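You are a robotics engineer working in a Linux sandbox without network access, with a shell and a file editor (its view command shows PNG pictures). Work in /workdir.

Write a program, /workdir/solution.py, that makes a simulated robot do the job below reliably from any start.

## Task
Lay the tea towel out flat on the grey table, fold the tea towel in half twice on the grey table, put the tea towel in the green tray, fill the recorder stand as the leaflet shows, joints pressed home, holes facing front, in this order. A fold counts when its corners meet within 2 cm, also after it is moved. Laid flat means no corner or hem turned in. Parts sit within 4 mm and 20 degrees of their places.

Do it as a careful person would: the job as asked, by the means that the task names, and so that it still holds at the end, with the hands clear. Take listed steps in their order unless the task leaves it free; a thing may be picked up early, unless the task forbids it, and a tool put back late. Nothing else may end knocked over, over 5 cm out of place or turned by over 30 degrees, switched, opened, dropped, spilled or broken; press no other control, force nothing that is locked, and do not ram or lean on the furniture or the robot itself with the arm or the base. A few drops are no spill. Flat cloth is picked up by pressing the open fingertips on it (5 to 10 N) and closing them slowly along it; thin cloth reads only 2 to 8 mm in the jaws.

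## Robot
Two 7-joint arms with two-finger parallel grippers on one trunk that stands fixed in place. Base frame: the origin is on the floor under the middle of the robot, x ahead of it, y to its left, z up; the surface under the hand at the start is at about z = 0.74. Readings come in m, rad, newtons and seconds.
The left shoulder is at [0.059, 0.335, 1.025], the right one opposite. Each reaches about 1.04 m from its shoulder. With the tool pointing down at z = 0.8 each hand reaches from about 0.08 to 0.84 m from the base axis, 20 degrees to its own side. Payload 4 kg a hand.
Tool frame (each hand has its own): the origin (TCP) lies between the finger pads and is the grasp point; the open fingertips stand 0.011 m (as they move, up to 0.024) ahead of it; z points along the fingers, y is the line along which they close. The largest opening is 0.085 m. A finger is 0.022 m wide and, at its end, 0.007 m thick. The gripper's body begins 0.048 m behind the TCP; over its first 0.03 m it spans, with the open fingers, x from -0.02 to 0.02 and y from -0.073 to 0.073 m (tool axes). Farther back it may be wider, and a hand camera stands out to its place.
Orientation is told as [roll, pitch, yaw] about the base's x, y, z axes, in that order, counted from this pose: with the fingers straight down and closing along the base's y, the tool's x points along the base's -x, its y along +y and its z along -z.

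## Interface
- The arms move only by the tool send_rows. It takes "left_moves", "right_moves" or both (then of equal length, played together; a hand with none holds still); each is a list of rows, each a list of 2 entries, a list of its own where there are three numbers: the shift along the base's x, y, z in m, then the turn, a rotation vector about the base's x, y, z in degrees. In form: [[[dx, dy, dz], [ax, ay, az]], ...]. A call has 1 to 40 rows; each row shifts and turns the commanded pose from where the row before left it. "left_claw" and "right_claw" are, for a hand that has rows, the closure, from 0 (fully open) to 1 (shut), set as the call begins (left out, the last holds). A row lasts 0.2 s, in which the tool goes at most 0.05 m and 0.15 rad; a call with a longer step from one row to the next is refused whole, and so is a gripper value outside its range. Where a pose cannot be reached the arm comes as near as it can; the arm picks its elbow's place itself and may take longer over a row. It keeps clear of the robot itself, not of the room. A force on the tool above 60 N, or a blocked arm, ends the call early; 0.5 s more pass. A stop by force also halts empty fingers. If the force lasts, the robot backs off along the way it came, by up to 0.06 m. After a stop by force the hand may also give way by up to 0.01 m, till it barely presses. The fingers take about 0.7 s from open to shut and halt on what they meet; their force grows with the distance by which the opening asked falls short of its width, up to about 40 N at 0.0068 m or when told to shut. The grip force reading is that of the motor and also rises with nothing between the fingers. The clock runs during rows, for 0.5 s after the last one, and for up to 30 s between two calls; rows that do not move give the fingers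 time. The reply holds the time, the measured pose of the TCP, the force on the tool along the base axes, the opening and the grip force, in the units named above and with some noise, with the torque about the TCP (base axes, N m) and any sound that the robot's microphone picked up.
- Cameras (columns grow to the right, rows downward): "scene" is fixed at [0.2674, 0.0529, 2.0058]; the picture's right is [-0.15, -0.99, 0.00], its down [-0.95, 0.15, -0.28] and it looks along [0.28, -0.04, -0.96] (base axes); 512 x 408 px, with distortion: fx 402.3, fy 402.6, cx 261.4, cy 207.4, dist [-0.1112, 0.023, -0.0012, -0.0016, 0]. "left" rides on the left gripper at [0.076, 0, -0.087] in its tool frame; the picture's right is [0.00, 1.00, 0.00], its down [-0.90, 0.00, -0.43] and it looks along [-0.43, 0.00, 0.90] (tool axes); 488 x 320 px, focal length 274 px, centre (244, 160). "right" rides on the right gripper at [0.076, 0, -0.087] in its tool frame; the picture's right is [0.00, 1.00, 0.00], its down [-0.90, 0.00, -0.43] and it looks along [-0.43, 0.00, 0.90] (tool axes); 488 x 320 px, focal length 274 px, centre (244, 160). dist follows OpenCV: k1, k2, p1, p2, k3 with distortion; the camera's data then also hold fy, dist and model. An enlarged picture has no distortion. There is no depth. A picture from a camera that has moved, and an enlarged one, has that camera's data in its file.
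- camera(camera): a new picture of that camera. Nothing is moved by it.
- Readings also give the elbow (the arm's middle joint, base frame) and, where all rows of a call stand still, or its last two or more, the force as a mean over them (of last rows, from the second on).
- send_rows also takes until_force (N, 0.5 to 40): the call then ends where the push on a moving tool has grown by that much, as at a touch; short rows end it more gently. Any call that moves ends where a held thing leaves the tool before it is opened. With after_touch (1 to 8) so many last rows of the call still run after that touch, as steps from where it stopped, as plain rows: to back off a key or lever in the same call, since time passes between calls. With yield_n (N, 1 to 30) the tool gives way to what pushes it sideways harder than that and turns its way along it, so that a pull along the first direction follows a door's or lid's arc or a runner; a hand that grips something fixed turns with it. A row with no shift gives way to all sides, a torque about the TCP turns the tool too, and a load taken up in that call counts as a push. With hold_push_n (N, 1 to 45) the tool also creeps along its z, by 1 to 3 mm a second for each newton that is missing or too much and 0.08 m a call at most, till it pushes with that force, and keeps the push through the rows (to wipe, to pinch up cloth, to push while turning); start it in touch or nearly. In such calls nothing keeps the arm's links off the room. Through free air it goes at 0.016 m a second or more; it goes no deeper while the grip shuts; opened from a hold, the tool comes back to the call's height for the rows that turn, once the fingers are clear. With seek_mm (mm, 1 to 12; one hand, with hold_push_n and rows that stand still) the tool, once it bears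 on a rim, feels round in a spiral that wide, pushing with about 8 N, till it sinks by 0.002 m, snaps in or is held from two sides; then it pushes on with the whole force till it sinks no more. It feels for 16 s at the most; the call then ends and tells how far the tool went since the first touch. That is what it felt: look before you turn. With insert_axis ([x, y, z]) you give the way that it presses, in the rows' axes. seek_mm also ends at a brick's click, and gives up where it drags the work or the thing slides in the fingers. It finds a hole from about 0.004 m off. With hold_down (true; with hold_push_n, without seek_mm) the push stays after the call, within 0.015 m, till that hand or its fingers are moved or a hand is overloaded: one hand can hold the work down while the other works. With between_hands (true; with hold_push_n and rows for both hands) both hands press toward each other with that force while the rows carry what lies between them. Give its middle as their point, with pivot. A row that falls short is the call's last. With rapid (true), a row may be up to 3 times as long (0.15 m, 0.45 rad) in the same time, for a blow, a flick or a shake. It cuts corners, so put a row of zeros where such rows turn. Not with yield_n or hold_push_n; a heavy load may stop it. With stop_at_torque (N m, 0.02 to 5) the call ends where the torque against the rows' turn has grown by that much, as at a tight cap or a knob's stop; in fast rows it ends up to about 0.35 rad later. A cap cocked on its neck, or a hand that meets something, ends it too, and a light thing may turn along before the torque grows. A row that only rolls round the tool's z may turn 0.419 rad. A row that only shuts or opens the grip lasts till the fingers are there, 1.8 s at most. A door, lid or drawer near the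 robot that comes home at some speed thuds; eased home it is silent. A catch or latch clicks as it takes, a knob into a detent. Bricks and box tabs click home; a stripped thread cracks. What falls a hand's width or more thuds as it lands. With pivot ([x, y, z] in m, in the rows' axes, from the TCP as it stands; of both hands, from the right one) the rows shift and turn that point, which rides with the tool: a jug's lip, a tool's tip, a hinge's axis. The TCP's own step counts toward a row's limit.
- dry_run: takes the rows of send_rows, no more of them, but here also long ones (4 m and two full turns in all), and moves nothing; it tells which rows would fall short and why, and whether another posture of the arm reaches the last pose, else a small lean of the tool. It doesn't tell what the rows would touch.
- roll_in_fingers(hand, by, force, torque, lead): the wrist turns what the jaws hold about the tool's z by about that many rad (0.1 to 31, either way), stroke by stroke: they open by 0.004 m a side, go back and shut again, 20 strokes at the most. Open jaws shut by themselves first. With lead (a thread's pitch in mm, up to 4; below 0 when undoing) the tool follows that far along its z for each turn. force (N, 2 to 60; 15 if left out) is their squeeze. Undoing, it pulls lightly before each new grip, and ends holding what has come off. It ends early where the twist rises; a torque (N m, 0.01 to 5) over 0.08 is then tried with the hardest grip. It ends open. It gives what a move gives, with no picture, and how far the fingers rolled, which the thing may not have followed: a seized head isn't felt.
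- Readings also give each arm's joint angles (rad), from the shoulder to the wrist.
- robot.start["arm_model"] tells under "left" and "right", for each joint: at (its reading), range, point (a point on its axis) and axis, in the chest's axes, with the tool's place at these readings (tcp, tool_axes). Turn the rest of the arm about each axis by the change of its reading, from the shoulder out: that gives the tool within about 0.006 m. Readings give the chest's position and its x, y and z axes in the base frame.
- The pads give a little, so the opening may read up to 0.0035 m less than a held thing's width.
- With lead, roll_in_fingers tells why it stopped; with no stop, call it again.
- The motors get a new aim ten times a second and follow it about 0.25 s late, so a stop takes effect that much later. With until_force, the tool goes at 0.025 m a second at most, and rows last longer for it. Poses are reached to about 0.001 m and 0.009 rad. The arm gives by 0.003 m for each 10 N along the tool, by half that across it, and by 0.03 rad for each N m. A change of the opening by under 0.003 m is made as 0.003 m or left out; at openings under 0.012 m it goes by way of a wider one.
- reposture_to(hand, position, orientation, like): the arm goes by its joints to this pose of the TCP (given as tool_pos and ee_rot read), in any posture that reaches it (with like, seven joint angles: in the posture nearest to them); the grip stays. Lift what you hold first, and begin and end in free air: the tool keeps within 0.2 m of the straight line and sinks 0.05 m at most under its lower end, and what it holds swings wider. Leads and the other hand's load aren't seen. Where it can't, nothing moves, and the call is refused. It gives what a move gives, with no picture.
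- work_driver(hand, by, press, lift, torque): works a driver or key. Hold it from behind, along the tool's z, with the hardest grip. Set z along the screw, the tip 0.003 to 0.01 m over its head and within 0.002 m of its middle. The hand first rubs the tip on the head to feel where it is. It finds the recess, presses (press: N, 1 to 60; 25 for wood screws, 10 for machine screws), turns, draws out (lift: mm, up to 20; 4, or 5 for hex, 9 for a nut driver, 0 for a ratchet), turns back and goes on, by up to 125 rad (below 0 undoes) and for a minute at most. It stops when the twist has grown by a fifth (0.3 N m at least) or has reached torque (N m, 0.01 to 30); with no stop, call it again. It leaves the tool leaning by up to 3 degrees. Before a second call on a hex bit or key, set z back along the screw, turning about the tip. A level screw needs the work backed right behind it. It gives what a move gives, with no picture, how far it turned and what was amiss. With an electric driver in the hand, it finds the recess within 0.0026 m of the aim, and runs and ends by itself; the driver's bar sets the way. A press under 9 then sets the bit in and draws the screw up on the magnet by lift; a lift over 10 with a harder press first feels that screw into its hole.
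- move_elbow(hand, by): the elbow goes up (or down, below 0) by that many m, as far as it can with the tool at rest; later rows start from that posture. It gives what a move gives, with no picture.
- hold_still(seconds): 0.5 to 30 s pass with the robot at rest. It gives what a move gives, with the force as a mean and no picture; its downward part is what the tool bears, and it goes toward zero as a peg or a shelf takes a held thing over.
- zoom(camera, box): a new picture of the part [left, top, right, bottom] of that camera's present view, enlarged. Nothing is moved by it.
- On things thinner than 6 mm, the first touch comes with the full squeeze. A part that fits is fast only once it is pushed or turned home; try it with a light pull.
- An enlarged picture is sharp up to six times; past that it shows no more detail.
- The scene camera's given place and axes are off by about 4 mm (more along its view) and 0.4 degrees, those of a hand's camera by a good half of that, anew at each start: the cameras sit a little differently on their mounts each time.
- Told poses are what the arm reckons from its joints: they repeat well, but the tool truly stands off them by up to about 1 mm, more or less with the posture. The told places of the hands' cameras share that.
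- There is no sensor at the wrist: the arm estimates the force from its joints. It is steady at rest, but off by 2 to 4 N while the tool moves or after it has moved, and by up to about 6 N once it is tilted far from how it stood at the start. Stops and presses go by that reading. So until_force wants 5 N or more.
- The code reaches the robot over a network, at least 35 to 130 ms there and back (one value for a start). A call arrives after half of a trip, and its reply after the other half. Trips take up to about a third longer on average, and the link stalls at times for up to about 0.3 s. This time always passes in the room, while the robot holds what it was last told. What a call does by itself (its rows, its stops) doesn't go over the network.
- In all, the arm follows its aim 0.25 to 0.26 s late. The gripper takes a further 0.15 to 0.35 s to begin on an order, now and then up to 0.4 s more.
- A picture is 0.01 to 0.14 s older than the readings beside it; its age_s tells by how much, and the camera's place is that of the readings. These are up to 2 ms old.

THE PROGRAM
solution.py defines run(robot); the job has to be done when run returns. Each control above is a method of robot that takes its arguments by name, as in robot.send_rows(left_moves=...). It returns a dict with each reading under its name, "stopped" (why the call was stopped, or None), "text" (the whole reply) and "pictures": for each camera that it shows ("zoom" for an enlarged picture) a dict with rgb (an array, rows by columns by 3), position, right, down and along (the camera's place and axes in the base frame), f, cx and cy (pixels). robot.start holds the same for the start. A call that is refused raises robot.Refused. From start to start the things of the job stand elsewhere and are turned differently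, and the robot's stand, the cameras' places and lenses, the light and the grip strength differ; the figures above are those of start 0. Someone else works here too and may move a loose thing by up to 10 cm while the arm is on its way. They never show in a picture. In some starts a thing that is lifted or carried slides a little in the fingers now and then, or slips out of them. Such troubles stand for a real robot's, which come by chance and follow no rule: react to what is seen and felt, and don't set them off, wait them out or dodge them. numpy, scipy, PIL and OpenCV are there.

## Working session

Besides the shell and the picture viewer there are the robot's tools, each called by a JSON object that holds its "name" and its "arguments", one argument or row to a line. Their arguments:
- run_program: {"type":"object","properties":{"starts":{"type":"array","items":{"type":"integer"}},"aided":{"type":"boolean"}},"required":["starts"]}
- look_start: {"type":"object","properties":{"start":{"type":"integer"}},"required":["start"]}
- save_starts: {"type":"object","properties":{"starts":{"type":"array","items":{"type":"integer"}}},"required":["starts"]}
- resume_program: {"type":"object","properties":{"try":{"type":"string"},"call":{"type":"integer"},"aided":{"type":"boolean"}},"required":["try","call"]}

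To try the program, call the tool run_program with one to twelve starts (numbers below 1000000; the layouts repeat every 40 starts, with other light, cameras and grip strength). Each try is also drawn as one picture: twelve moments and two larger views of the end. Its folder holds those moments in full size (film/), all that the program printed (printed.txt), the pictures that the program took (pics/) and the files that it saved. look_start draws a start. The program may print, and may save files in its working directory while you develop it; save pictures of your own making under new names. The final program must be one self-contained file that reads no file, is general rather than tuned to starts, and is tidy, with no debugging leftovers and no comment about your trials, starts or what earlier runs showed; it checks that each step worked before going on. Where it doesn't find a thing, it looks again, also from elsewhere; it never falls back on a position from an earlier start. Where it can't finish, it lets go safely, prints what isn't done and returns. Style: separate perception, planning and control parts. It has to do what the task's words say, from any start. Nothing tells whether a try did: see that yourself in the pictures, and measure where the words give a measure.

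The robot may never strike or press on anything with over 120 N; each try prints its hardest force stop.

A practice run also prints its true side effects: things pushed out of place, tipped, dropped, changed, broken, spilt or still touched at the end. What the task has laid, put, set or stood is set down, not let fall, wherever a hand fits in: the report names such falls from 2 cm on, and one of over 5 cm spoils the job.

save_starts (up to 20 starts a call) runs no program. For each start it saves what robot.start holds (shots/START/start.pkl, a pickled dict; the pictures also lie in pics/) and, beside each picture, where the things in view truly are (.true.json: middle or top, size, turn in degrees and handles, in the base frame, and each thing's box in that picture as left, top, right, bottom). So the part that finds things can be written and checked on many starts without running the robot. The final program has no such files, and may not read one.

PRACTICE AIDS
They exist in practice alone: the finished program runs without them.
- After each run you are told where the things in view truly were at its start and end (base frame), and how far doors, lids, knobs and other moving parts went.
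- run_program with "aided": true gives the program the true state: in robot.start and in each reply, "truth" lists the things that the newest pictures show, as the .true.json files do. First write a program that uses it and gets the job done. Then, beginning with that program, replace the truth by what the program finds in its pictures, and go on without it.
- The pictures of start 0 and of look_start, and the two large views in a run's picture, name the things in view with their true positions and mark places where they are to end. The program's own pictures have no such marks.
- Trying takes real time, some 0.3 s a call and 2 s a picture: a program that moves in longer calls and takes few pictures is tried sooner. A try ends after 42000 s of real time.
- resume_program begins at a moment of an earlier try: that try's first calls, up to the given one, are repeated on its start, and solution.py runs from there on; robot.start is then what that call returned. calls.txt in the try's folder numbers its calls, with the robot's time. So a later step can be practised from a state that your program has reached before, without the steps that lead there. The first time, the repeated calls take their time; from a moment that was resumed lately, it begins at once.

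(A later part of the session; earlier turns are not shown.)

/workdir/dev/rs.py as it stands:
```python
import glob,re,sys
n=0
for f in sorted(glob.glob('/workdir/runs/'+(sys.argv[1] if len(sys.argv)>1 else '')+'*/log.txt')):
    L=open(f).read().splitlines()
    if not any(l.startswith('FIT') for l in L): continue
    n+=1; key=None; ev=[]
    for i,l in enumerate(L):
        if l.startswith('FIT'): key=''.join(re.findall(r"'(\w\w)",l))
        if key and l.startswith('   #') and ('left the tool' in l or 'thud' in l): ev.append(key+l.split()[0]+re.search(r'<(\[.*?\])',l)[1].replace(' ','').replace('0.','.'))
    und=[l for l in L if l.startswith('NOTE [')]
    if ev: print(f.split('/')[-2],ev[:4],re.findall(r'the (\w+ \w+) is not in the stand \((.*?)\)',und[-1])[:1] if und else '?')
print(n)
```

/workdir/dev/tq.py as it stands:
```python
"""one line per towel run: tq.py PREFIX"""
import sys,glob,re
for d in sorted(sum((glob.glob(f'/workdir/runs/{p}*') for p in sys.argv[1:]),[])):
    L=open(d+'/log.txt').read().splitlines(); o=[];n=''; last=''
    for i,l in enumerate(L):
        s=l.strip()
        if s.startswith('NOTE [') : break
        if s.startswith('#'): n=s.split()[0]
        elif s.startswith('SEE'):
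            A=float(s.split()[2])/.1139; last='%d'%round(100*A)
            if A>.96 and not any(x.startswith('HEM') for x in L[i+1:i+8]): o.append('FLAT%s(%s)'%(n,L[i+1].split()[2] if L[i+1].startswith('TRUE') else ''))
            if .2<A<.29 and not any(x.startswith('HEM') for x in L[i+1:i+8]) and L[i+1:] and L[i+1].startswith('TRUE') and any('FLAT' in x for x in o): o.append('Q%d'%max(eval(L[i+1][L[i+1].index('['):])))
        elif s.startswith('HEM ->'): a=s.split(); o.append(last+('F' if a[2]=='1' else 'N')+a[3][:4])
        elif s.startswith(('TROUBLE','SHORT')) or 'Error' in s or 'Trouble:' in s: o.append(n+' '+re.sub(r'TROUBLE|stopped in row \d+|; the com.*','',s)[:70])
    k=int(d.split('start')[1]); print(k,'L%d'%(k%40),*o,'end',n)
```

{"name": "run_program", "arguments": {
  "starts": [201,203,204,205,206,207,208,209,210,211,212,182],
  "aided": true
}}

```text
start 201: the program ran to its end; ended at 1683 s after 742 calls; force stops 0; side effects: none; picture: runs/108_start201/film.png
truly, at the start (base frame, m): tea towel middle [0.645, -0.029, 0.756], its own corners [[0.527, -0.064, 0.772], [0.603, -0.027, 0.741], [0.762, -0.101, 0.758], [0.63, 0.097, 0.741]], 29% lying open; grey table top [0.724, -0.017, 0.74], turned -88.0 degrees; towel tray top [0.657, 0.32, 0.744], turned -91.0 degrees; recorder stand middle [0.624, -0.255, 0.765], turned -87.0 degrees; cleaning rod middle [0.773, -0.402, 0.855], turned -81.0 degrees; cream foot joint middle [0.571, -0.372, 0.781], turned -81.0 degrees; red foot joint middle [0.518, -0.449, 0.781], turned -81.0 degrees; blue foot joint middle [0.508, -0.382, 0.781], turned -81.0 degrees; cream middle joint middle [0.645, -0.429, 0.835], turned -81.0 degrees; cream head joint middle [0.697,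 -0.352, 0.811], turned -81.0 degrees; red middle joint middle [0.708, -0.419, 0.835], turned -81.0 degrees; red head joint middle [0.634, -0.362, 0.811], turned -81.0 degrees; blue middle joint middle [0.761, -0.342, 0.835], turned -81.0 degrees; blue head joint middle [0.581, -0.439, 0.811], turned -81.0 degrees; drying board middle [0.639, -0.395, 0.759], turned -81.0 degrees; green tray middle [0.657, 0.32, 0.755], turned -91.0 degrees
truly, at the end (base frame, m): tea towel middle [0.65, 0.335, 0.748], its own corners [[0.557, 0.407, 0.747], [0.558, 0.404, 0.749], [0.555, 0.401, 0.75], [0.551, 0.402, 0.745]], 27% lying open; grey table top [0.724, -0.017, 0.74], turned -88.0 degrees; towel tray top [0.656, 0.32, 0.744], turned -91.0 degrees; recorder stand middle [0.624, -0.255, 0.765], turned -87.0 degrees; cleaning rod middle [0.731, -0.247, 0.861], turned -82.0 degrees; cream foot joint middle [0.519, -0.26, 0.787], turned -88.0 degrees; red foot joint middle [0.594, -0.256, 0.787], turned -83.0 degrees; blue foot joint middle [0.669, -0.253, 0.787], turned -81.0 degrees; cream middle joint middle [0.519, -0.26, 0.888], turned -89.0 degrees; cream head joint middle [0.519, -0.26, 1.019], turned -89.0 degrees; red middle joint middle [0.594, -0.256, 0.888], turned -88.0 degrees; red head joint middle [0.594, -0.256, 1.019], turned -89.0 degrees; blue middle joint middle [0.669, -0.253, 0.888], turned -88.0 degrees; blue head joint middle [0.669, -0.253, 1.019], turned -90.0 degrees; drying board middle [0.639, -0.396, 0.759], turned -81.0 degrees; green tray middle [0.656, 0.32, 0.755], turned -91.0 degrees

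start 203: the program ran to its end; ended at 1083 s after 504 calls; force stops 0; side effects: none; picture: runs/108_start203/film.png
truly, at the start (base frame, m): tea towel middle [0.558, -0.02, 0.758], its own corners [[0.477, -0.126, 0.763], [0.538, -0.046, 0.742], [0.715, 0.066, 0.757], [0.449, 0.063, 0.743]], 34% lying open; grey table top [0.604, 0.003, 0.74], turned -95.0 degrees; towel tray top [0.585, 0.389, 0.744], turned -86.0 degrees; recorder stand middle [0.452, -0.162, 0.765], turned -76.0 degrees; cleaning rod middle [0.625, -0.385, 0.855], turned -89.0 degrees; cream foot joint middle [0.429, -0.328, 0.781], turned -89.0 degrees; red foot joint middle [0.366, -0.397, 0.781], turned -89.0 degrees; blue foot joint middle [0.365, -0.329, 0.781], turned -89.0 degrees; cream middle joint middle [0.494, -0.394, 0.835], turned -89.0 degrees; cream head joint middle [0.557, -0.325, 0.811], turned -89.0 degrees; red middle joint middle [0.558, -0.393, 0.835], turned -89.0 degrees; red head joint middle [0.493, -0.326, 0.811], turned -89.0 degrees; blue middle joint middle [0.621, -0.323, 0.835], turned -89.0 degrees; blue head joint middle [0.43, -0.395, 0.811], turned -89.0 degrees; drying board middle [0.493, -0.36, 0.759], turned -89.0 degrees; leaflet middle [0.779, -0.376, 0.873], turned -98.0 degrees
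truly, at the end (base frame, m): tea towel middle [0.577, 0.405, 0.748], its own corners [[0.472, 0.46, 0.745], [0.473, 0.458, 0.747], [0.474, 0.454, 0.749], [0.471, 0.454, 0.745]], 26% lying open; grey table top [0.604, 0.003, 0.74], turned -95.0 degrees; towel tray top [0.586, 0.389, 0.744], turned -85.0 degrees; recorder stand middle [0.452, -0.162, 0.765], turned -76.0 degrees; cleaning rod middle [0.562, -0.136, 0.861], turned -88.0 degrees; cream foot joint middle [0.35, -0.187, 0.787], turned -78.0 degrees; red foot joint middle [0.423, -0.169, 0.787], turned -77.0 degrees; blue foot joint middle [0.495, -0.151, 0.787], turned -81.0 degrees; cream middle joint middle [0.35, -0.187, 0.888], turned -77.0 degrees; cream head joint middle [0.35, -0.187, 1.019], turned -77.0 degrees; red middle joint middle [0.423, -0.169, 0.888], turned -78.0 degrees; red head joint middle [0.423, -0.169, 1.019], turned -75.0 degrees; blue middle joint middle [0.495, -0.151, 0.888], turned -77.0 degrees; blue head joint middle [0.495, -0.151, 1.019], turned -78.0 degrees; drying board middle [0.493, -0.36, 0.759], turned -89.0 degrees; green tray middle [0.586, 0.389, 0.755], turned -85.0 degrees

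start 204: the program ran to its end; ended at 1117 s after 512 calls; force stops 0; side effects: none; picture: runs/108_start204/film.png
truly, at the start (base frame, m): tea towel middle [0.594, 0.078, 0.757], its own corners [[0.484, 0.026, 0.753], [0.556, 0.073, 0.741], [0.765, 0.04, 0.756], [0.586, 0.195, 0.741]], 32% lying open; grey table top [0.618, 0.089, 0.74], turned -89.0 degrees; towel tray top [0.471, 0.433, 0.744], turned -87.0 degrees; recorder stand middle [0.533, -0.14, 0.765], turned -71.0 degrees; cleaning rod middle [0.617, -0.346, 0.855], turned -91.0 degrees; cream foot joint middle [0.424, -0.28, 0.781], turned -91.0 degrees; red foot joint middle [0.359, -0.347, 0.781], turned -91.0 degrees; blue foot joint middle [0.36, -0.279, 0.781], turned -91.0 degrees; cream middle joint middle [0.487, -0.35, 0.835], turned -91.0 degrees; cream head joint middle [0.552, -0.283, 0.811], turned -91.0 degrees; red middle joint middle [0.551, -0.351, 0.835], turned -91.0 degrees; red head joint middle [0.488, -0.282, 0.811], turned -91.0 degrees; blue middle joint middle [0.616, -0.284, 0.835], turned -91.0 degrees; blue head joint middle [0.423, -0.348, 0.811], turned -91.0 degrees; drying board middle [0.487, -0.316, 0.759], turned -91.0 degrees; leaflet middle [0.805, -0.21, 0.873], turned -87.0 degrees
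truly, at the end (base frame, m): tea towel middle [0.459, 0.442, 0.747], its own corners [[0.356, 0.5, 0.745], [0.359, 0.5, 0.747], [0.361, 0.498, 0.75], [0.355, 0.492, 0.745]], 26% lying open; grey table top [0.618, 0.089, 0.74], turned -89.0 degrees; towel tray top [0.471, 0.432, 0.744], turned -87.0 degrees; recorder stand middle [0.533, -0.14, 0.765], turned -71.0 degrees; cleaning rod middle [0.639, -0.096, 0.861], turned -93.0 degrees; cream foot joint middle [0.434, -0.175, 0.787], turned -71.0 degrees; red foot joint middle [0.504, -0.15, 0.787], turned -66.0 degrees; blue foot joint middle [0.575, -0.125, 0.787], turned -76.0 degrees; cream middle joint middle [0.434, -0.175, 0.888], turned -71.0 degrees; cream head joint middle [0.434, -0.175, 1.019], turned -72.0 degrees; red middle joint middle [0.504, -0.15, 0.888], turned -71.0 degrees; red head joint middle [0.504, -0.15, 1.019], turned -71.0 degrees; blue middle joint middle [0.575, -0.125, 0.888], turned -71.0 degrees; blue head joint middle [0.575, -0.125, 1.019], turned -70.0 degrees; green tray middle [0.471, 0.432, 0.755], turned -87.0 degrees; drying board middle [0.487, -0.316, 0.759], turned -91.0 degrees

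start 205: the program ran to its end; ended at 1390 s after 638 calls; force stops 0; side effects: none; picture: runs/108_start205/film.png
truly, at the start (base frame, m): tea towel middle [0.756, -0.057, 0.756], its own corners [[0.641, -0.057, 0.765], [0.737, -0.11, 0.742], [0.881, -0.117, 0.748], [0.752, -0.005, 0.741]], 30% lying open; grey table top [0.739, -0.061, 0.74], turned -90.0 degrees; towel tray top [0.678, 0.249, 0.744], turned -85.0 degrees; recorder stand middle [0.633, -0.21, 0.765], turned -71.0 degrees; cleaning rod middle [0.747, -0.485, 0.855], turned -95.0 degrees; cream foot joint middle [0.558, -0.407, 0.781], turned -95.0 degrees; red foot joint middle [0.488, -0.469, 0.781], turned -95.0 degrees; blue foot joint middle [0.477, -0.416, 0.781], turned 141.0 degrees; cream middle joint middle [0.616, -0.48, 0.835], turned -95.0 degrees; cream head joint middle [0.686, -0.418, 0.811], turned -95.0 degrees; red middle joint middle [0.68, -0.486, 0.835], turned -95.0 degrees; red head joint middle [0.622, -0.413, 0.811], turned -95.0 degrees; blue middle joint middle [0.749, -0.424, 0.835], turned -95.0 degrees; blue head joint middle [0.552, -0.475, 0.811], turned -95.0 degrees; drying board middle [0.619, -0.446, 0.759], turned -95.0 degrees; green tray middle [0.678, 0.249, 0.755], turned -85.0 degrees
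truly, at the end (base frame, m): tea towel middle [0.672, 0.244, 0.748], its own corners [[0.574, 0.301, 0.746], [0.572, 0.302, 0.749], [0.568, 0.295, 0.75], [0.57, 0.298, 0.745]], 26% lying open; grey table top [0.739, -0.061, 0.74], turned -90.0 degrees; towel tray top [0.678, 0.249, 0.744], turned -85.0 degrees; recorder stand middle [0.633, -0.21, 0.765], turned -71.0 degrees; cleaning rod middle [0.732, -0.172, 0.861], turned -98.0 degrees; cream foot joint middle [0.533, -0.243, 0.787], turned -72.0 degrees; red foot joint middle [0.604, -0.22, 0.787], turned -76.0 degrees; blue foot joint middle [0.675, -0.196, 0.787], turned -72.0 degrees; cream middle joint middle [0.533, -0.243, 0.888], turned -73.0 degrees; cream head joint middle [0.533, -0.243, 1.019], turned -73.0 degrees; red middle joint middle [0.604, -0.22, 0.888], turned -74.0 degrees; red head joint middle [0.604, -0.22, 1.019], turned -71.0 degrees; blue middle joint middle [0.675, -0.196, 0.888], turned -72.0 degrees; blue head joint middle [0.675, -0.196, 1.019], turned -74.0 degrees; drying board middle [0.618, -0.447, 0.759], turned -95.0 degrees

start 206: the program ran to its end; ended at 1384 s after 651 calls; force stops 6, the hardest at 78 N; side effects: none; picture: runs/108_start206/film.png
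truly, at the start (base frame, m): tea towel middle [0.519, 0.152, 0.758], its own corners [[0.448, 0.062, 0.75], [0.489, 0.136, 0.741], [0.679, 0.182, 0.741], [0.456, 0.23, 0.741]], 28% lying open; grey table top [0.574, 0.098, 0.74], turned -85.0 degrees; towel tray top [0.471, 0.419, 0.744], turned -78.0 degrees; recorder stand middle [0.429, -0.109, 0.765], turned -82.0 degrees; cleaning rod middle [0.656, -0.351, 0.855], turned -87.0 degrees; cream foot joint middle [0.457, -0.301, 0.781], turned -86.0 degrees; red foot joint middle [0.398, -0.373, 0.781], turned -86.0 degrees; blue foot joint middle [0.394, -0.305, 0.781], turned -86.0 degrees; cream middle joint middle [0.526, -0.365, 0.835], turned -86.0 degrees; cream head joint middle [0.585, -0.293, 0.811], turned -86.0 degrees; red middle joint middle [0.589, -0.361, 0.835], turned -86.0 degrees; red head joint middle [0.521, -0.297, 0.811], turned -86.0 degrees; blue middle joint middle [0.649, -0.289, 0.835], turned -86.0 degrees; blue head joint middle [0.462, -0.369, 0.811], turned -86.0 degrees; drying board middle [0.523, -0.331, 0.759], turned -86.0 degrees; leaflet middle [0.815, -0.217, 0.873], turned -85.0 degrees
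truly, at the end (base frame, m): tea towel middle [0.582, 0.282, 0.753], its own corners [[0.474, 0.345, 0.745], [0.489, 0.351, 0.753], [0.474, 0.313, 0.751], [0.61, 0.191, 0.775]], 28% lying open; grey table top [0.574, 0.098, 0.74], turned -85.0 degrees; towel tray top [0.578, 0.298, 0.744], turned -87.0 degrees; recorder stand middle [0.429, -0.109, 0.765], turned -82.0 degrees; cleaning rod middle [0.541, -0.086, 0.861], turned -87.0 degrees; cream foot joint middle [0.325, -0.123, 0.787], turned -82.0 degrees; red foot joint middle [0.399, -0.113, 0.787], turned -84.0 degrees; blue foot joint middle [0.473, -0.103, 0.787], turned -87.0 degrees; cream middle joint middle [0.325, -0.123, 0.888], turned -82.0 degrees; cream head joint middle [0.325, -0.123, 1.019], turned -82.0 degrees; red middle joint middle [0.399, -0.113, 0.888], turned -84.0 degrees; red head joint middle [0.399, -0.113, 1.019], turned -82.0 degrees; blue middle joint middle [0.473, -0.103, 0.888], turned -79.0 degrees; blue head joint middle [0.473, -0.103, 1.019], turned -84.0 degrees; drying board middle [0.523, -0.331, 0.759], turned -86.0 degrees; green tray middle [0.578, 0.298, 0.755], turned -87.0 degrees
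Not done: the towel does not lie folded in the tray and the tray is not back in its place (the corners have come apart)

start 207: the program ran to its end; ended at 1205 s after 533 calls; force stops 0; side effects: none; picture: runs/108_start207/film.png
truly, at the start (base frame, m): tea towel middle [0.607, -0.004, 0.758], its own corners [[0.502, -0.056, 0.754], [0.571, 0.001, 0.741], [0.761, -0.043, 0.741], [0.56, 0.098, 0.741]], 27% lying open; grey table top [0.706, -0.069, 0.74], turned -94.0 degrees; towel tray top [0.615, 0.303, 0.744], turned -70.0 degrees; recorder stand middle [0.643, -0.209, 0.765], turned -106.0 degrees; cleaning rod middle [0.715, -0.433, 0.855], turned -82.0 degrees; cream foot joint middle [0.514, -0.397, 0.781], turned -82.0 degrees; red foot joint middle [0.459, -0.473, 0.781], turned -82.0 degrees; blue foot joint middle [0.45, -0.406, 0.781], turned -82.0 degrees; cream middle joint middle [0.586, -0.456, 0.835], turned -82.0 degrees; cream head joint middle [0.64, -0.381, 0.811], turned -82.0 degrees; red middle joint middle [0.649, -0.448, 0.835], turned -82.0 degrees; red head joint middle [0.577, -0.389, 0.811], turned -82.0 degrees; blue middle joint middle [0.704, -0.372, 0.835], turned -82.0 degrees; blue head joint middle [0.523, -0.465, 0.811], turned -82.0 degrees; drying board middle [0.581, -0.423, 0.759], turned -82.0 degrees; green tray middle [0.615, 0.303, 0.755], turned -70.0 degrees
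truly, at the end (base frame, m): tea towel middle [0.601, 0.313, 0.747], its own corners [[0.486, 0.336, 0.746], [0.488, 0.335, 0.748], [0.489, 0.333, 0.75], [0.488, 0.332, 0.745]], 26% lying open; grey table top [0.706, -0.069, 0.74], turned -94.0 degrees; towel tray top [0.614, 0.301, 0.744], turned -70.0 degrees; recorder stand middle [0.643, -0.209, 0.765], turned -106.0 degrees; cleaning rod middle [0.743, -0.243, 0.861], turned -102.0 degrees; cream foot joint middle [0.542, -0.18, 0.787], turned -108.0 degrees; red foot joint middle [0.613, -0.201, 0.787], turned -105.0 degrees; blue foot joint middle [0.686, -0.222, 0.787], turned -99.0 degrees; cream middle joint middle [0.542, -0.18, 0.888], turned -108.0 degrees; cream head joint middle [0.542, -0.18, 1.019], turned -108.0 degrees; red middle joint middle [0.613, -0.201, 0.888], turned -108.0 degrees; red head joint middle [0.613, -0.201, 1.019], turned -108.0 degrees; blue middle joint middle [0.686, -0.222, 0.888], turned -108.0 degrees; blue head joint middle [0.686, -0.222, 1.019], turned -108.0 degrees; drying board middle [0.582, -0.423, 0.759], turned -82.0 degrees; green tray middle [0.614, 0.301, 0.755], turned -70.0 degrees

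start 208: the program ran to its end; ended at 1957 s after 902 calls; force stops 0; side effects: none; picture: runs/108_start208/film.png
truly, at the start (base frame, m): tea towel middle [0.688, 0.076, 0.756], its own corners [[0.555, 0.059, 0.741], [0.643, 0.066, 0.741], [0.76, 0.068, 0.762], [0.637, 0.199, 0.741]], 30% lying open; grey table top [0.7, 0.038, 0.74], turned -96.0 degrees; towel tray top [0.619, 0.399, 0.744], turned -83.0 degrees; recorder stand middle [0.568, -0.124, 0.765], turned -107.0 degrees; cleaning rod middle [0.678, -0.4, 0.855], turned -95.0 degrees; cream foot joint middle [0.489, -0.321, 0.781], turned -95.0 degrees; red foot joint middle [0.42, -0.383, 0.781], turned -95.0 degrees; blue foot joint middle [0.426, -0.316, 0.781], turned -95.0 degrees; cream middle joint middle [0.547, -0.395, 0.835], turned -95.0 degrees; cream head joint middle [0.617, -0.332, 0.811], turned -95.0 degrees; red middle joint middle [0.611, -0.4, 0.835], turned -95.0 degrees; red head joint middle [0.553, -0.327, 0.811], turned -95.0 degrees; blue middle joint middle [0.681, -0.338, 0.835], turned -95.0 degrees; blue head joint middle [0.483, -0.389, 0.811], turned -95.0 degrees; drying board middle [0.55, -0.361, 0.759], turned -95.0 degrees; green tray middle [0.619, 0.399, 0.755], turned -83.0 degrees
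truly, at the end (base frame, m): tea towel middle [0.608, 0.413, 0.748], its own corners [[0.499, 0.459, 0.746], [0.5, 0.455, 0.748], [0.503, 0.453, 0.75], [0.5, 0.456, 0.745]], 26% lying open; grey table top [0.7, 0.038, 0.74], turned -96.0 degrees; towel tray top [0.619, 0.398, 0.744], turned -83.0 degrees; recorder stand middle [0.573, -0.151, 0.765], turned -100.0 degrees; cleaning rod middle [0.68, -0.163, 0.861], turned -95.0 degrees; cream foot joint middle [0.469, -0.133, 0.787], turned -100.0 degrees; red foot joint middle [0.543, -0.146, 0.787], turned -100.0 degrees; blue foot joint middle [0.617, -0.159, 0.787], turned -106.0 degrees; cream middle joint middle [0.469, -0.133, 0.888], turned -101.0 degrees; cream head joint middle [0.469, -0.133, 1.019], turned -101.0 degrees; red middle joint middle [0.543, -0.146, 0.888], turned -101.0 degrees; red head joint middle [0.543, -0.146, 1.019], turned -100.0 degrees; blue middle joint middle [0.617, -0.159, 0.888], turned -101.0 degrees; blue head joint middle [0.617, -0.159, 1.019], turned -100.0 degrees; drying board middle [0.55, -0.361, 0.759], turned -95.0 degrees; green tray middle [0.619, 0.398, 0.755], turned -83.0 degrees

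start 209: the program ran to its end; ended at 1177 s after 552 calls; force stops 0; side effects: none; picture: runs/108_start209/film.png
truly, at the start (base frame, m): tea towel middle [0.536, 0.098, 0.762], its own corners [[0.444, 0.037, 0.75], [0.486, 0.097, 0.741], [0.679, 0.073, 0.741], [0.475, 0.19, 0.741]], 24% lying open; grey table top [0.594, 0.045, 0.74], turned -94.0 degrees; towel tray top [0.505, 0.41, 0.744], turned -123.0 degrees; recorder stand middle [0.486, -0.129, 0.765], turned -83.0 degrees; cleaning rod middle [0.602, -0.411, 0.855], turned -91.0 degrees; cream foot joint middle [0.409, -0.345, 0.781], turned -91.0 degrees; red foot joint middle [0.352, -0.394, 0.781], turned 139.0 degrees; blue foot joint middle [0.345, -0.344, 0.781], turned -91.0 degrees; cream middle joint middle [0.471, -0.415, 0.835], turned -91.0 degrees; cream head joint middle [0.537, -0.348, 0.811], turned -91.0 degrees; red middle joint middle [0.535, -0.416, 0.835], turned -91.0 degrees; red head joint middle [0.473, -0.347, 0.811], turned -91.0 degrees; blue middle joint middle [0.601, -0.35, 0.835], turned -91.0 degrees; blue head joint middle [0.407, -0.413, 0.811], turned -91.0 degrees; leaflet middle [0.762, -0.326, 0.873], turned -90.0 degrees; drying board middle [0.472, -0.381, 0.759], turned -91.0 degrees
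truly, at the end (base frame, m): tea towel middle [0.509, 0.413, 0.751], its own corners [[0.462, 0.516, 0.746], [0.466, 0.516, 0.747], [0.463, 0.511, 0.75], [0.46, 0.516, 0.745]], 24% lying open; grey table top [0.594, 0.045, 0.74], turned -94.0 degrees; towel tray top [0.505, 0.408, 0.744], turned -123.0 degrees; recorder stand middle [0.486, -0.129, 0.765], turned -83.0 degrees; cleaning rod middle [0.596, -0.107, 0.861], turned -89.0 degrees; cream foot joint middle [0.382, -0.142, 0.787], turned -83.0 degrees; red foot joint middle [0.457, -0.133, 0.787], turned -90.0 degrees; blue foot joint middle [0.53, -0.123, 0.787], turned -84.0 degrees; cream middle joint middle [0.382, -0.142, 0.888], turned -84.0 degrees; cream head joint middle [0.382, -0.142, 1.019], turned -83.0 degrees; red middle joint middle [0.457, -0.133, 0.888], turned -83.0 degrees; red head joint middle [0.457, -0.133, 1.019], turned -82.0 degrees; blue middle joint middle [0.53, -0.123, 0.888], turned -80.0 degrees; blue head joint middle [0.529, -0.124, 1.019], turned -77.0 degrees; drying board middle [0.472, -0.381, 0.759], turned -91.0 degrees; green tray middle [0.505, 0.408, 0.755], turned -123.0 degrees

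start 210: the program ran to its end; ended at 1232 s after 536 calls; force stops 0; side effects: none; picture: runs/108_start210/film.png
truly, at the start (base frame, m): tea towel middle [0.68, -0.058, 0.759], its own corners [[0.593, -0.13, 0.753], [0.649, -0.06, 0.741], [0.845, -0.078, 0.745], [0.631, 0.043, 0.741]], 26% lying open; towel tray top [0.61, 0.314, 0.744], turned -71.0 degrees; recorder stand middle [0.638, -0.243, 0.765], turned -93.0 degrees; cleaning rod middle [0.718, -0.443, 0.855], turned -82.0 degrees; cream foot joint middle [0.517, -0.408, 0.781], turned -82.0 degrees; red foot joint middle [0.462, -0.484, 0.781], turned -82.0 degrees; blue foot joint middle [0.465, -0.432, 0.781], turned -154.0 degrees; cream middle joint middle [0.589, -0.467, 0.835], turned -82.0 degrees; cream head joint middle [0.643, -0.391, 0.811], turned -82.0 degrees; red middle joint middle [0.653, -0.458, 0.835], turned -82.0 degrees; red head joint middle [0.58, -0.399, 0.811], turned -82.0 degrees; blue middle joint middle [0.707, -0.382, 0.835], turned -82.0 degrees; blue head joint middle [0.526, -0.475, 0.811], turned -82.0 degrees; drying board middle [0.585, -0.433, 0.759], turned -82.0 degrees; green tray middle [0.61, 0.314, 0.755], turned -71.0 degrees
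truly, at the end (base frame, m): tea towel middle [0.6, 0.318, 0.747], its own corners [[0.485, 0.354, 0.745], [0.488, 0.354, 0.747], [0.487, 0.344, 0.75], [0.485, 0.348, 0.745]], 27% lying open; grey table top [0.688, -0.039, 0.74], turned -87.0 degrees; towel tray top [0.609, 0.314, 0.744], turned -71.0 degrees; recorder stand middle [0.638, -0.243, 0.765], turned -93.0 degrees; cleaning rod middle [0.757, -0.25, 0.861], turned -85.0 degrees; cream foot joint middle [0.533, -0.237, 0.787], turned -94.0 degrees; red foot joint middle [0.608, -0.241, 0.787], turned -93.0 degrees; blue foot joint middle [0.682, -0.245, 0.787], turned -99.0 degrees; cream middle joint middle [0.533, -0.237, 0.888], turned -94.0 degrees; cream head joint middle [0.533, -0.237, 1.019], turned -96.0 degrees; red middle joint middle [0.608, -0.241, 0.888], turned -96.0 degrees; red head joint middle [0.607, -0.241, 1.019], turned -94.0 degrees; blue middle joint middle [0.682, -0.245, 0.888], turned -94.0 degrees; blue head joint middle [0.682, -0.245, 1.019], turned -96.0 degrees; drying board middle [0.585, -0.433, 0.759], turned -82.0 degrees; green tray middle [0.609, 0.314, 0.755], turned -71.0 degrees

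start 211: the program ran to its end; ended at 1062 s after 486 calls; force stops 0; side effects: none; picture: runs/108_start211/film.png
truly, at the start (base frame, m): tea towel middle [0.558, 0.101, 0.757], its own corners [[0.443, 0.155, 0.741], [0.525, 0.112, 0.741], [0.678, 0.016, 0.772], [0.551, 0.223, 0.742]], 30% lying open; grey table top [0.641, 0.085, 0.74], turned -89.0 degrees; towel tray top [0.577, 0.42, 0.744], turned -86.0 degrees; recorder stand middle [0.557, -0.044, 0.765], turned -69.0 degrees; cleaning rod middle [0.721, -0.31, 0.855], turned -85.0 degrees; cream foot joint middle [0.522, -0.265, 0.781], turned -85.0 degrees; red foot joint middle [0.464, -0.338, 0.781], turned -85.0 degrees; blue foot joint middle [0.458, -0.27, 0.781], turned -85.0 degrees; cream middle joint middle [0.592, -0.327, 0.835], turned -85.0 degrees; cream head joint middle [0.634, -0.237, 0.811], turned 72.0 degrees; red middle joint middle [0.656, -0.322, 0.835], turned -85.0 degrees; red head joint middle [0.586, -0.26, 0.811], turned -85.0 degrees; blue middle joint middle [0.713, -0.249, 0.835], turned -85.0 degrees; blue head joint middle [0.528, -0.333, 0.811], turned -85.0 degrees; drying board middle [0.589, -0.293, 0.759], turned -85.0 degrees; leaflet middle [0.862, -0.27, 0.873], turned -89.0 degrees
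truly, at the end (base frame, m): tea towel middle [0.571, 0.434, 0.748], its own corners [[0.468, 0.493, 0.746], [0.469, 0.49, 0.748], [0.47, 0.487, 0.754], [0.467, 0.49, 0.745]], 27% lying open; grey table top [0.641, 0.085, 0.74], turned -89.0 degrees; towel tray top [0.579, 0.42, 0.744], turned -85.0 degrees; recorder stand middle [0.557, -0.044, 0.765], turned -69.0 degrees; cleaning rod middle [0.655, -0.005, 0.861], turned -85.0 degrees; cream foot joint middle [0.46, -0.082, 0.787], turned -69.0 degrees; red foot joint middle [0.529, -0.055, 0.787], turned -68.0 degrees; blue foot joint middle [0.598, -0.028, 0.787], turned -74.0 degrees; cream middle joint middle [0.46, -0.082, 0.888], turned -69.0 degrees; cream head joint middle [0.46, -0.082, 1.019], turned -70.0 degrees; red middle joint middle [0.529, -0.055, 0.888], turned -69.0 degrees; red head joint middle [0.529, -0.055, 1.019], turned -69.0 degrees; blue middle joint middle [0.598, -0.028, 0.888], turned -69.0 degrees; blue head joint middle [0.598, -0.028, 1.019], turned -71.0 degrees; green tray middle [0.579, 0.42, 0.755], turned -85.0 degrees; drying board middle [0.589, -0.293, 0.759], turned -85.0 degrees

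start 212: the program ran to its end; ended at 1263 s after 565 calls; force stops 0; side effects: none; picture: runs/108_start212/film.png
truly, at the start (base frame, m): tea towel middle [0.64, 0.026, 0.759], its own corners [[0.551, -0.042, 0.75], [0.609, 0.018, 0.741], [0.769, -0.03, 0.753], [0.621, 0.154, 0.741]], 27% lying open; towel tray top [0.524, 0.36, 0.744], turned -72.0 degrees; recorder stand middle [0.574, -0.192, 0.765], turned -112.0 degrees; cleaning rod middle [0.729, -0.387, 0.855], turned -87.0 degrees; cream foot joint middle [0.531, -0.335, 0.781], turned -87.0 degrees; red foot joint middle [0.486, -0.418, 0.781], turned 121.0 degrees; blue foot joint middle [0.467, -0.339, 0.781], turned -87.0 degrees; cream middle joint middle [0.599, -0.4, 0.835], turned -87.0 degrees; cream head joint middle [0.659, -0.329, 0.811], turned -87.0 degrees; red middle joint middle [0.663, -0.397, 0.835], turned -87.0 degrees; red head joint middle [0.595, -0.332, 0.811], turned -87.0 degrees; blue middle joint middle [0.723, -0.326, 0.835], turned -87.0 degrees; blue head joint middle [0.535, -0.403, 0.811], turned -87.0 degrees; drying board middle [0.597, -0.366, 0.759], turned -87.0 degrees
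truly, at the end (base frame, m): tea towel middle [0.513, 0.367, 0.748], its own corners [[0.399, 0.391, 0.746], [0.401, 0.389, 0.748], [0.401, 0.386, 0.749], [0.398, 0.387, 0.745]], 26% lying open; grey table top [0.654, 0.03, 0.74], turned -87.0 degrees; towel tray top [0.524, 0.358, 0.744], turned -73.0 degrees; recorder stand middle [0.574, -0.192, 0.765], turned -112.0 degrees; cleaning rod middle [0.682, -0.229, 0.861], turned -89.0 degrees; cream foot joint middle [0.477, -0.152, 0.787], turned -113.0 degrees; red foot joint middle [0.546, -0.181, 0.787], turned -109.0 degrees; blue foot joint middle [0.615, -0.21, 0.787], turned -117.0 degrees; cream middle joint middle [0.477, -0.152, 0.888], turned -114.0 degrees; cream head joint middle [0.477, -0.152, 1.019], turned -113.0 degrees; red middle joint middle [0.546, -0.181, 0.888], turned -111.0 degrees; red head joint middle [0.546, -0.181, 1.019], turned -111.0 degrees; blue middle joint middle [0.615, -0.21, 0.888], turned -113.0 degrees; blue head joint middle [0.615, -0.21, 1.019], turned -115.0 degrees; green tray middle [0.524, 0.358, 0.755], turned -73.0 degrees; drying board middle [0.597, -0.366, 0.759], turned -87.0 degrees

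start 182: the program ran to its end; ended at 631 s after 245 calls; force stops 0; side effects: none; picture: runs/108_start182/film.png
truly, at the start (base frame, m): tea towel middle [0.583, 0.112, 0.76], its own corners [[0.485, 0.049, 0.75], [0.53, 0.103, 0.741], [0.731, 0.066, 0.764], [0.542, 0.217, 0.742]], 27% lying open; grey table top [0.576, 0.053, 0.74], turned -91.0 degrees; towel tray top [0.57, 0.385, 0.744], turned -81.0 degrees; recorder stand middle [0.468, -0.073, 0.765], turned -73.0 degrees; cleaning rod middle [0.563, -0.347, 0.855], turned -94.0 degrees; cream foot joint middle [0.386, -0.254, 0.781], turned 56.0 degrees; red foot joint middle [0.304, -0.336, 0.781], turned -94.0 degrees; blue foot joint middle [0.309, -0.268, 0.781], turned -94.0 degrees; cream middle joint middle [0.432, -0.345, 0.835], turned -94.0 degrees; cream head joint middle [0.5, -0.281, 0.811], turned -94.0 degrees; red middle joint middle [0.496, -0.349, 0.835], turned -94.0 degrees; red head joint middle [0.436, -0.277, 0.811], turned -94.0 degrees; blue middle joint middle [0.564, -0.285, 0.835], turned -94.0 degrees; blue head joint middle [0.383, -0.362, 0.763], turned -50.0 degrees; drying board middle [0.434, -0.311, 0.759], turned -94.0 degrees; leaflet middle [0.77, -0.224, 0.873], turned -85.0 degrees
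truly, at the end (base frame, m): tea towel middle [0.583, 0.112, 0.759], its own corners [[0.484, 0.049, 0.75], [0.53, 0.103, 0.741], [0.73, 0.066, 0.764], [0.542, 0.217, 0.742]], 28% lying open; grey table top [0.576, 0.053, 0.74], turned -91.0 degrees; towel tray top [0.57, 0.385, 0.744], turned -81.0 degrees; recorder stand middle [0.468, -0.073, 0.765], turned -73.0 degrees; cleaning rod middle [0.563, -0.347, 0.855], turned -94.0 degrees; cream foot joint middle [0.386, -0.254, 0.781], turned 56.0 degrees; red foot joint middle [0.304, -0.336, 0.781], turned -94.0 degrees; blue foot joint middle [0.309, -0.268, 0.781], turned -94.0 degrees; cream middle joint middle [0.329, 0.187, 0.751], turned 108.0 degrees; cream head joint middle [0.5, -0.281, 0.811], turned -94.0 degrees; red middle joint middle [0.496, -0.349, 0.835], turned -94.0 degrees; red head joint middle [0.436, -0.277, 0.811], turned -94.0 degrees; blue middle joint middle [0.564, -0.285, 0.835], turned -94.0 degrees; blue head joint middle [0.442, 0.089, 0.801], turned 125.0 degrees; green tray middle [0.57, 0.385, 0.755], turned -81.0 degrees
```

```bash
cd /workdir; python dev/tq.py 108 | cut -c1-600; python dev/rs.py 108; for r in runs/108_*; do echo $r $(grep -a "Not done" $r/printed.txt); done; grep -a "NOTE\|Error\|Trouble\| 15 \| 15$" runs/108_start182/log.txt | cut -c1-150
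```

```text
182 L22 #157 <run_path>.Trouble:  (right hand): the held thing left the tool end #244
201 L1 29Fstra 44Fmiss 46Npull 53Npull 54Nlaid 56Nleft 61Fshif 54Flaid 36Fdraw 56Fshif 37Fpull 47Flaid 63Fdraw 87Ndraw 87Nlaid 93Ndraw FLAT#305(0.96) 97FiroL FLAT#312(0.98) 99FiroR FLAT#323(0.97) Q5 Q8 Q8 Q8 end #447
203 L3 34Fstra 45Flaid 85Fdraw 87Ndraw FLAT#102(0.98) FLAT#112(1.0) Q6 Q6 Q9 Q6 Q6 end #244
204 L4 32Fshif 37Fpull 38Fstra 42Flaid 92Fdraw FLAT#108(0.97) 98Ndraw FLAT#122(0.98) 100FiroL FLAT#129(1.0) 100FiroR FLAT#140(1.0) Q6 Q12 Q9 Q9 end #266
205 L5 29Fshif 31Fpull 35Fshif 33Fshif 43Npull 63Nlaid 76Nleft 85Nrigh 81Fdraw 93Ftowe 97Flaid 80Fdraw FLAT#209(0.99) 99FiroL FLAT#216(0.99) 99NiroL FLAT#223(0.99) Q7 Q16 Q9 Q9 end #365
206 L6 27Fstra 35Flaid 77Ndraw 88Nlaid 94Ndraw FLAT#128(0.96) 97Fdraw FLAT#142(0.98) 98FiroL FLAT#149(0.98) FLAT#158(1.0) Q53 Q53 Q48 Q49 #386  the corners have come apart end #389
207 L7 26Fstra 33Flaid 82Fdraw FLAT#90(1.0) FLAT#100(1.0) Q8 Q11 Q5 Q6 end #242
208 L8 30Fstra 34Flaid 63Fdraw 78Nleft 79Nrigh 78Fstra 73Flaid 76Fdraw 86Ndraw 88Nlaid 65Nlaid 62Ndraw 69Fdraw 75Ftowe 73Fpull 77Nlaid 81Ndraw 86Fdraw 88Flaid 84Fdraw 91Ndraw FLAT#393(0.95) 98FiroL FLAT#402(0.96) 98FiroR FLAT#411(0.97) 98FiroL FLAT#420(0.97) 98FiroR 98Ftowe 98Flaid 88Fdraw 100Ndraw FLAT#495(0.98) 99FiroL FLAT#504(0.98) 99FiroR FLAT#513(0.99) 99FiroL FLAT#522(0.99) Q9 Q15 Q7 Q7 end #653
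209 L9 23Fstra 29Flaid 78Fdraw 84Nleft #103 SHORT {'left': <[0.3382, 0.3322, 0.8236] y276 l8@-177>} [] #103  spreading a hand did not get where it was sent 58Fstra 69Flaid 95Fdraw FLAT#161(1.0) Q7 Q12 #250  carrying  (right hand): the held thing left the tool Q7 Q8 Q8 end #296
210 L10 24Fstra 35Flaid 82Fdraw FLAT#87(0.98) FLAT#96(0.98) Q5 Q6 Q12 Q12 end #227
211 L11 30Fstra 41Flaid 75Fdraw FLAT#87(0.99) FLAT#96(0.99) Q9 Q15 Q10 Q9 end #235
212 L12 26Fstra 37Flaid 71Fdraw FLAT#88(0.97) 97Nleft 94Ndraw 94Nlaid 90Ndraw 96Fdraw FLAT#170(1.0) FLAT#179(1.0) Q10 Q16 Q6 Q6 end #315
11
runs/108_start182
runs/108_start201
runs/108_start203
runs/108_start204
runs/108_start205
runs/108_start206 Not done: the towel does not lie folded in the tray and the tray is not back in its place (the corners have come apart)
runs/108_start207
runs/108_start208
runs/108_start209
runs/108_start210
runs/108_start211
runs/108_start212
NOTE plan Transfer(take=<[0.3632, 0.0357, 0.7665] y136 l1@-44>, put=<[0.4876, -0.1511, 0.7657] y198 l1@-72>, opening=np.float64(0.0314), target=[cream
NOTE laid ('middle', 'cream') [-0.0301, -0.0791] ('T', [0.464, -0.158, 0.751], 89, 16.0)
   #92 t244 r<[0.4608, -0.1471, 0.767] y288 l0@-109> F[1.2, -2.0, 1.6] g0.0 e[0.33, -0.25, 1.34] 15  
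NOTE against ('middle', 'cream') [-0.0285, -0.0449] ('T', [0.455, -0.125, 0.751], 89, -162.0)
NOTE push [<[0.4601, -0.1441, 0.8515] y196 l35@106>, <[0.4601, -0.1441, 0.8215] y196 l35@106>, <[0.4521, -0.1165, 0.7805] y196 l35@106>, <[0.4602, -0.
   #113 t302 r<[0.46, -0.1441, 0.7839] y196 l35@106> F[-2.7, 0.5, 6.8] g0.0 e[0.37, -0.41, 1.3] 15  
NOTE nudged ('middle', 'cream') [-0.029, -0.0627] ('T', [0.46, -0.142, 0.751], 89, 16.0)
NOTE moved ('middle', 'cream') [-0.0702, 0.1631] ('T', [0.351, 0.06, 0.751], 89, 14.0)
    raise Trouble(self.now['stopped'])
<run_path>.Trouble: stopped in row 4 (right hand): the held thing left the tool; the commanded pose is now the measured one
NOTE plan Transfer(take=<[0.3673, -0.3862, 0.7826] y51 l10@123>, put=<[0.4902, -0.1507, 0.7768] y198 l1@108>, opening=np.float64(0.0396), target=[blue
NOTE laid ('head', 'blue') [-0.0302, -0.0759] ('T', [0.463, -0.155, 0.755], 89, 20.0)
   #188 t485 r<[0.4626, -0.1536, 0.7664] y288 l0@-46> F[0.5, -0.6, 2.7] g0.0 e[0.34, -0.29, 1.33] 15  
NOTE against ('head', 'blue') [-0.03, -0.0497] ('T', [0.455, -0.13, 0.756], 90, 17.0)
NOTE push [<[0.4787, -0.1218, 0.8575] y108 l28@153>, <[0.4787, -0.1218, 0.8275] y108 l28@153>, <[0.4578, -0.111, 0.7834] y108 l28@153>, <[0.4666, -0.1
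   #209 t548 r<[0.4678, -0.1381, 0.7824] y107 l28@152> F[0.1, -1.5, 0.7] g0.0 e[0.4, -0.3, 1.28] 15  
NOTE nudged ('head', 'blue') [-0.0305, -0.0769] ('T', [0.463, -0.156, 0.755], 90, 16.0)
NOTE moved ('head', 'blue') [0.0253, 0.1626] ('T', [0.442, 0.089, 0.801], 0, 35.0)
```

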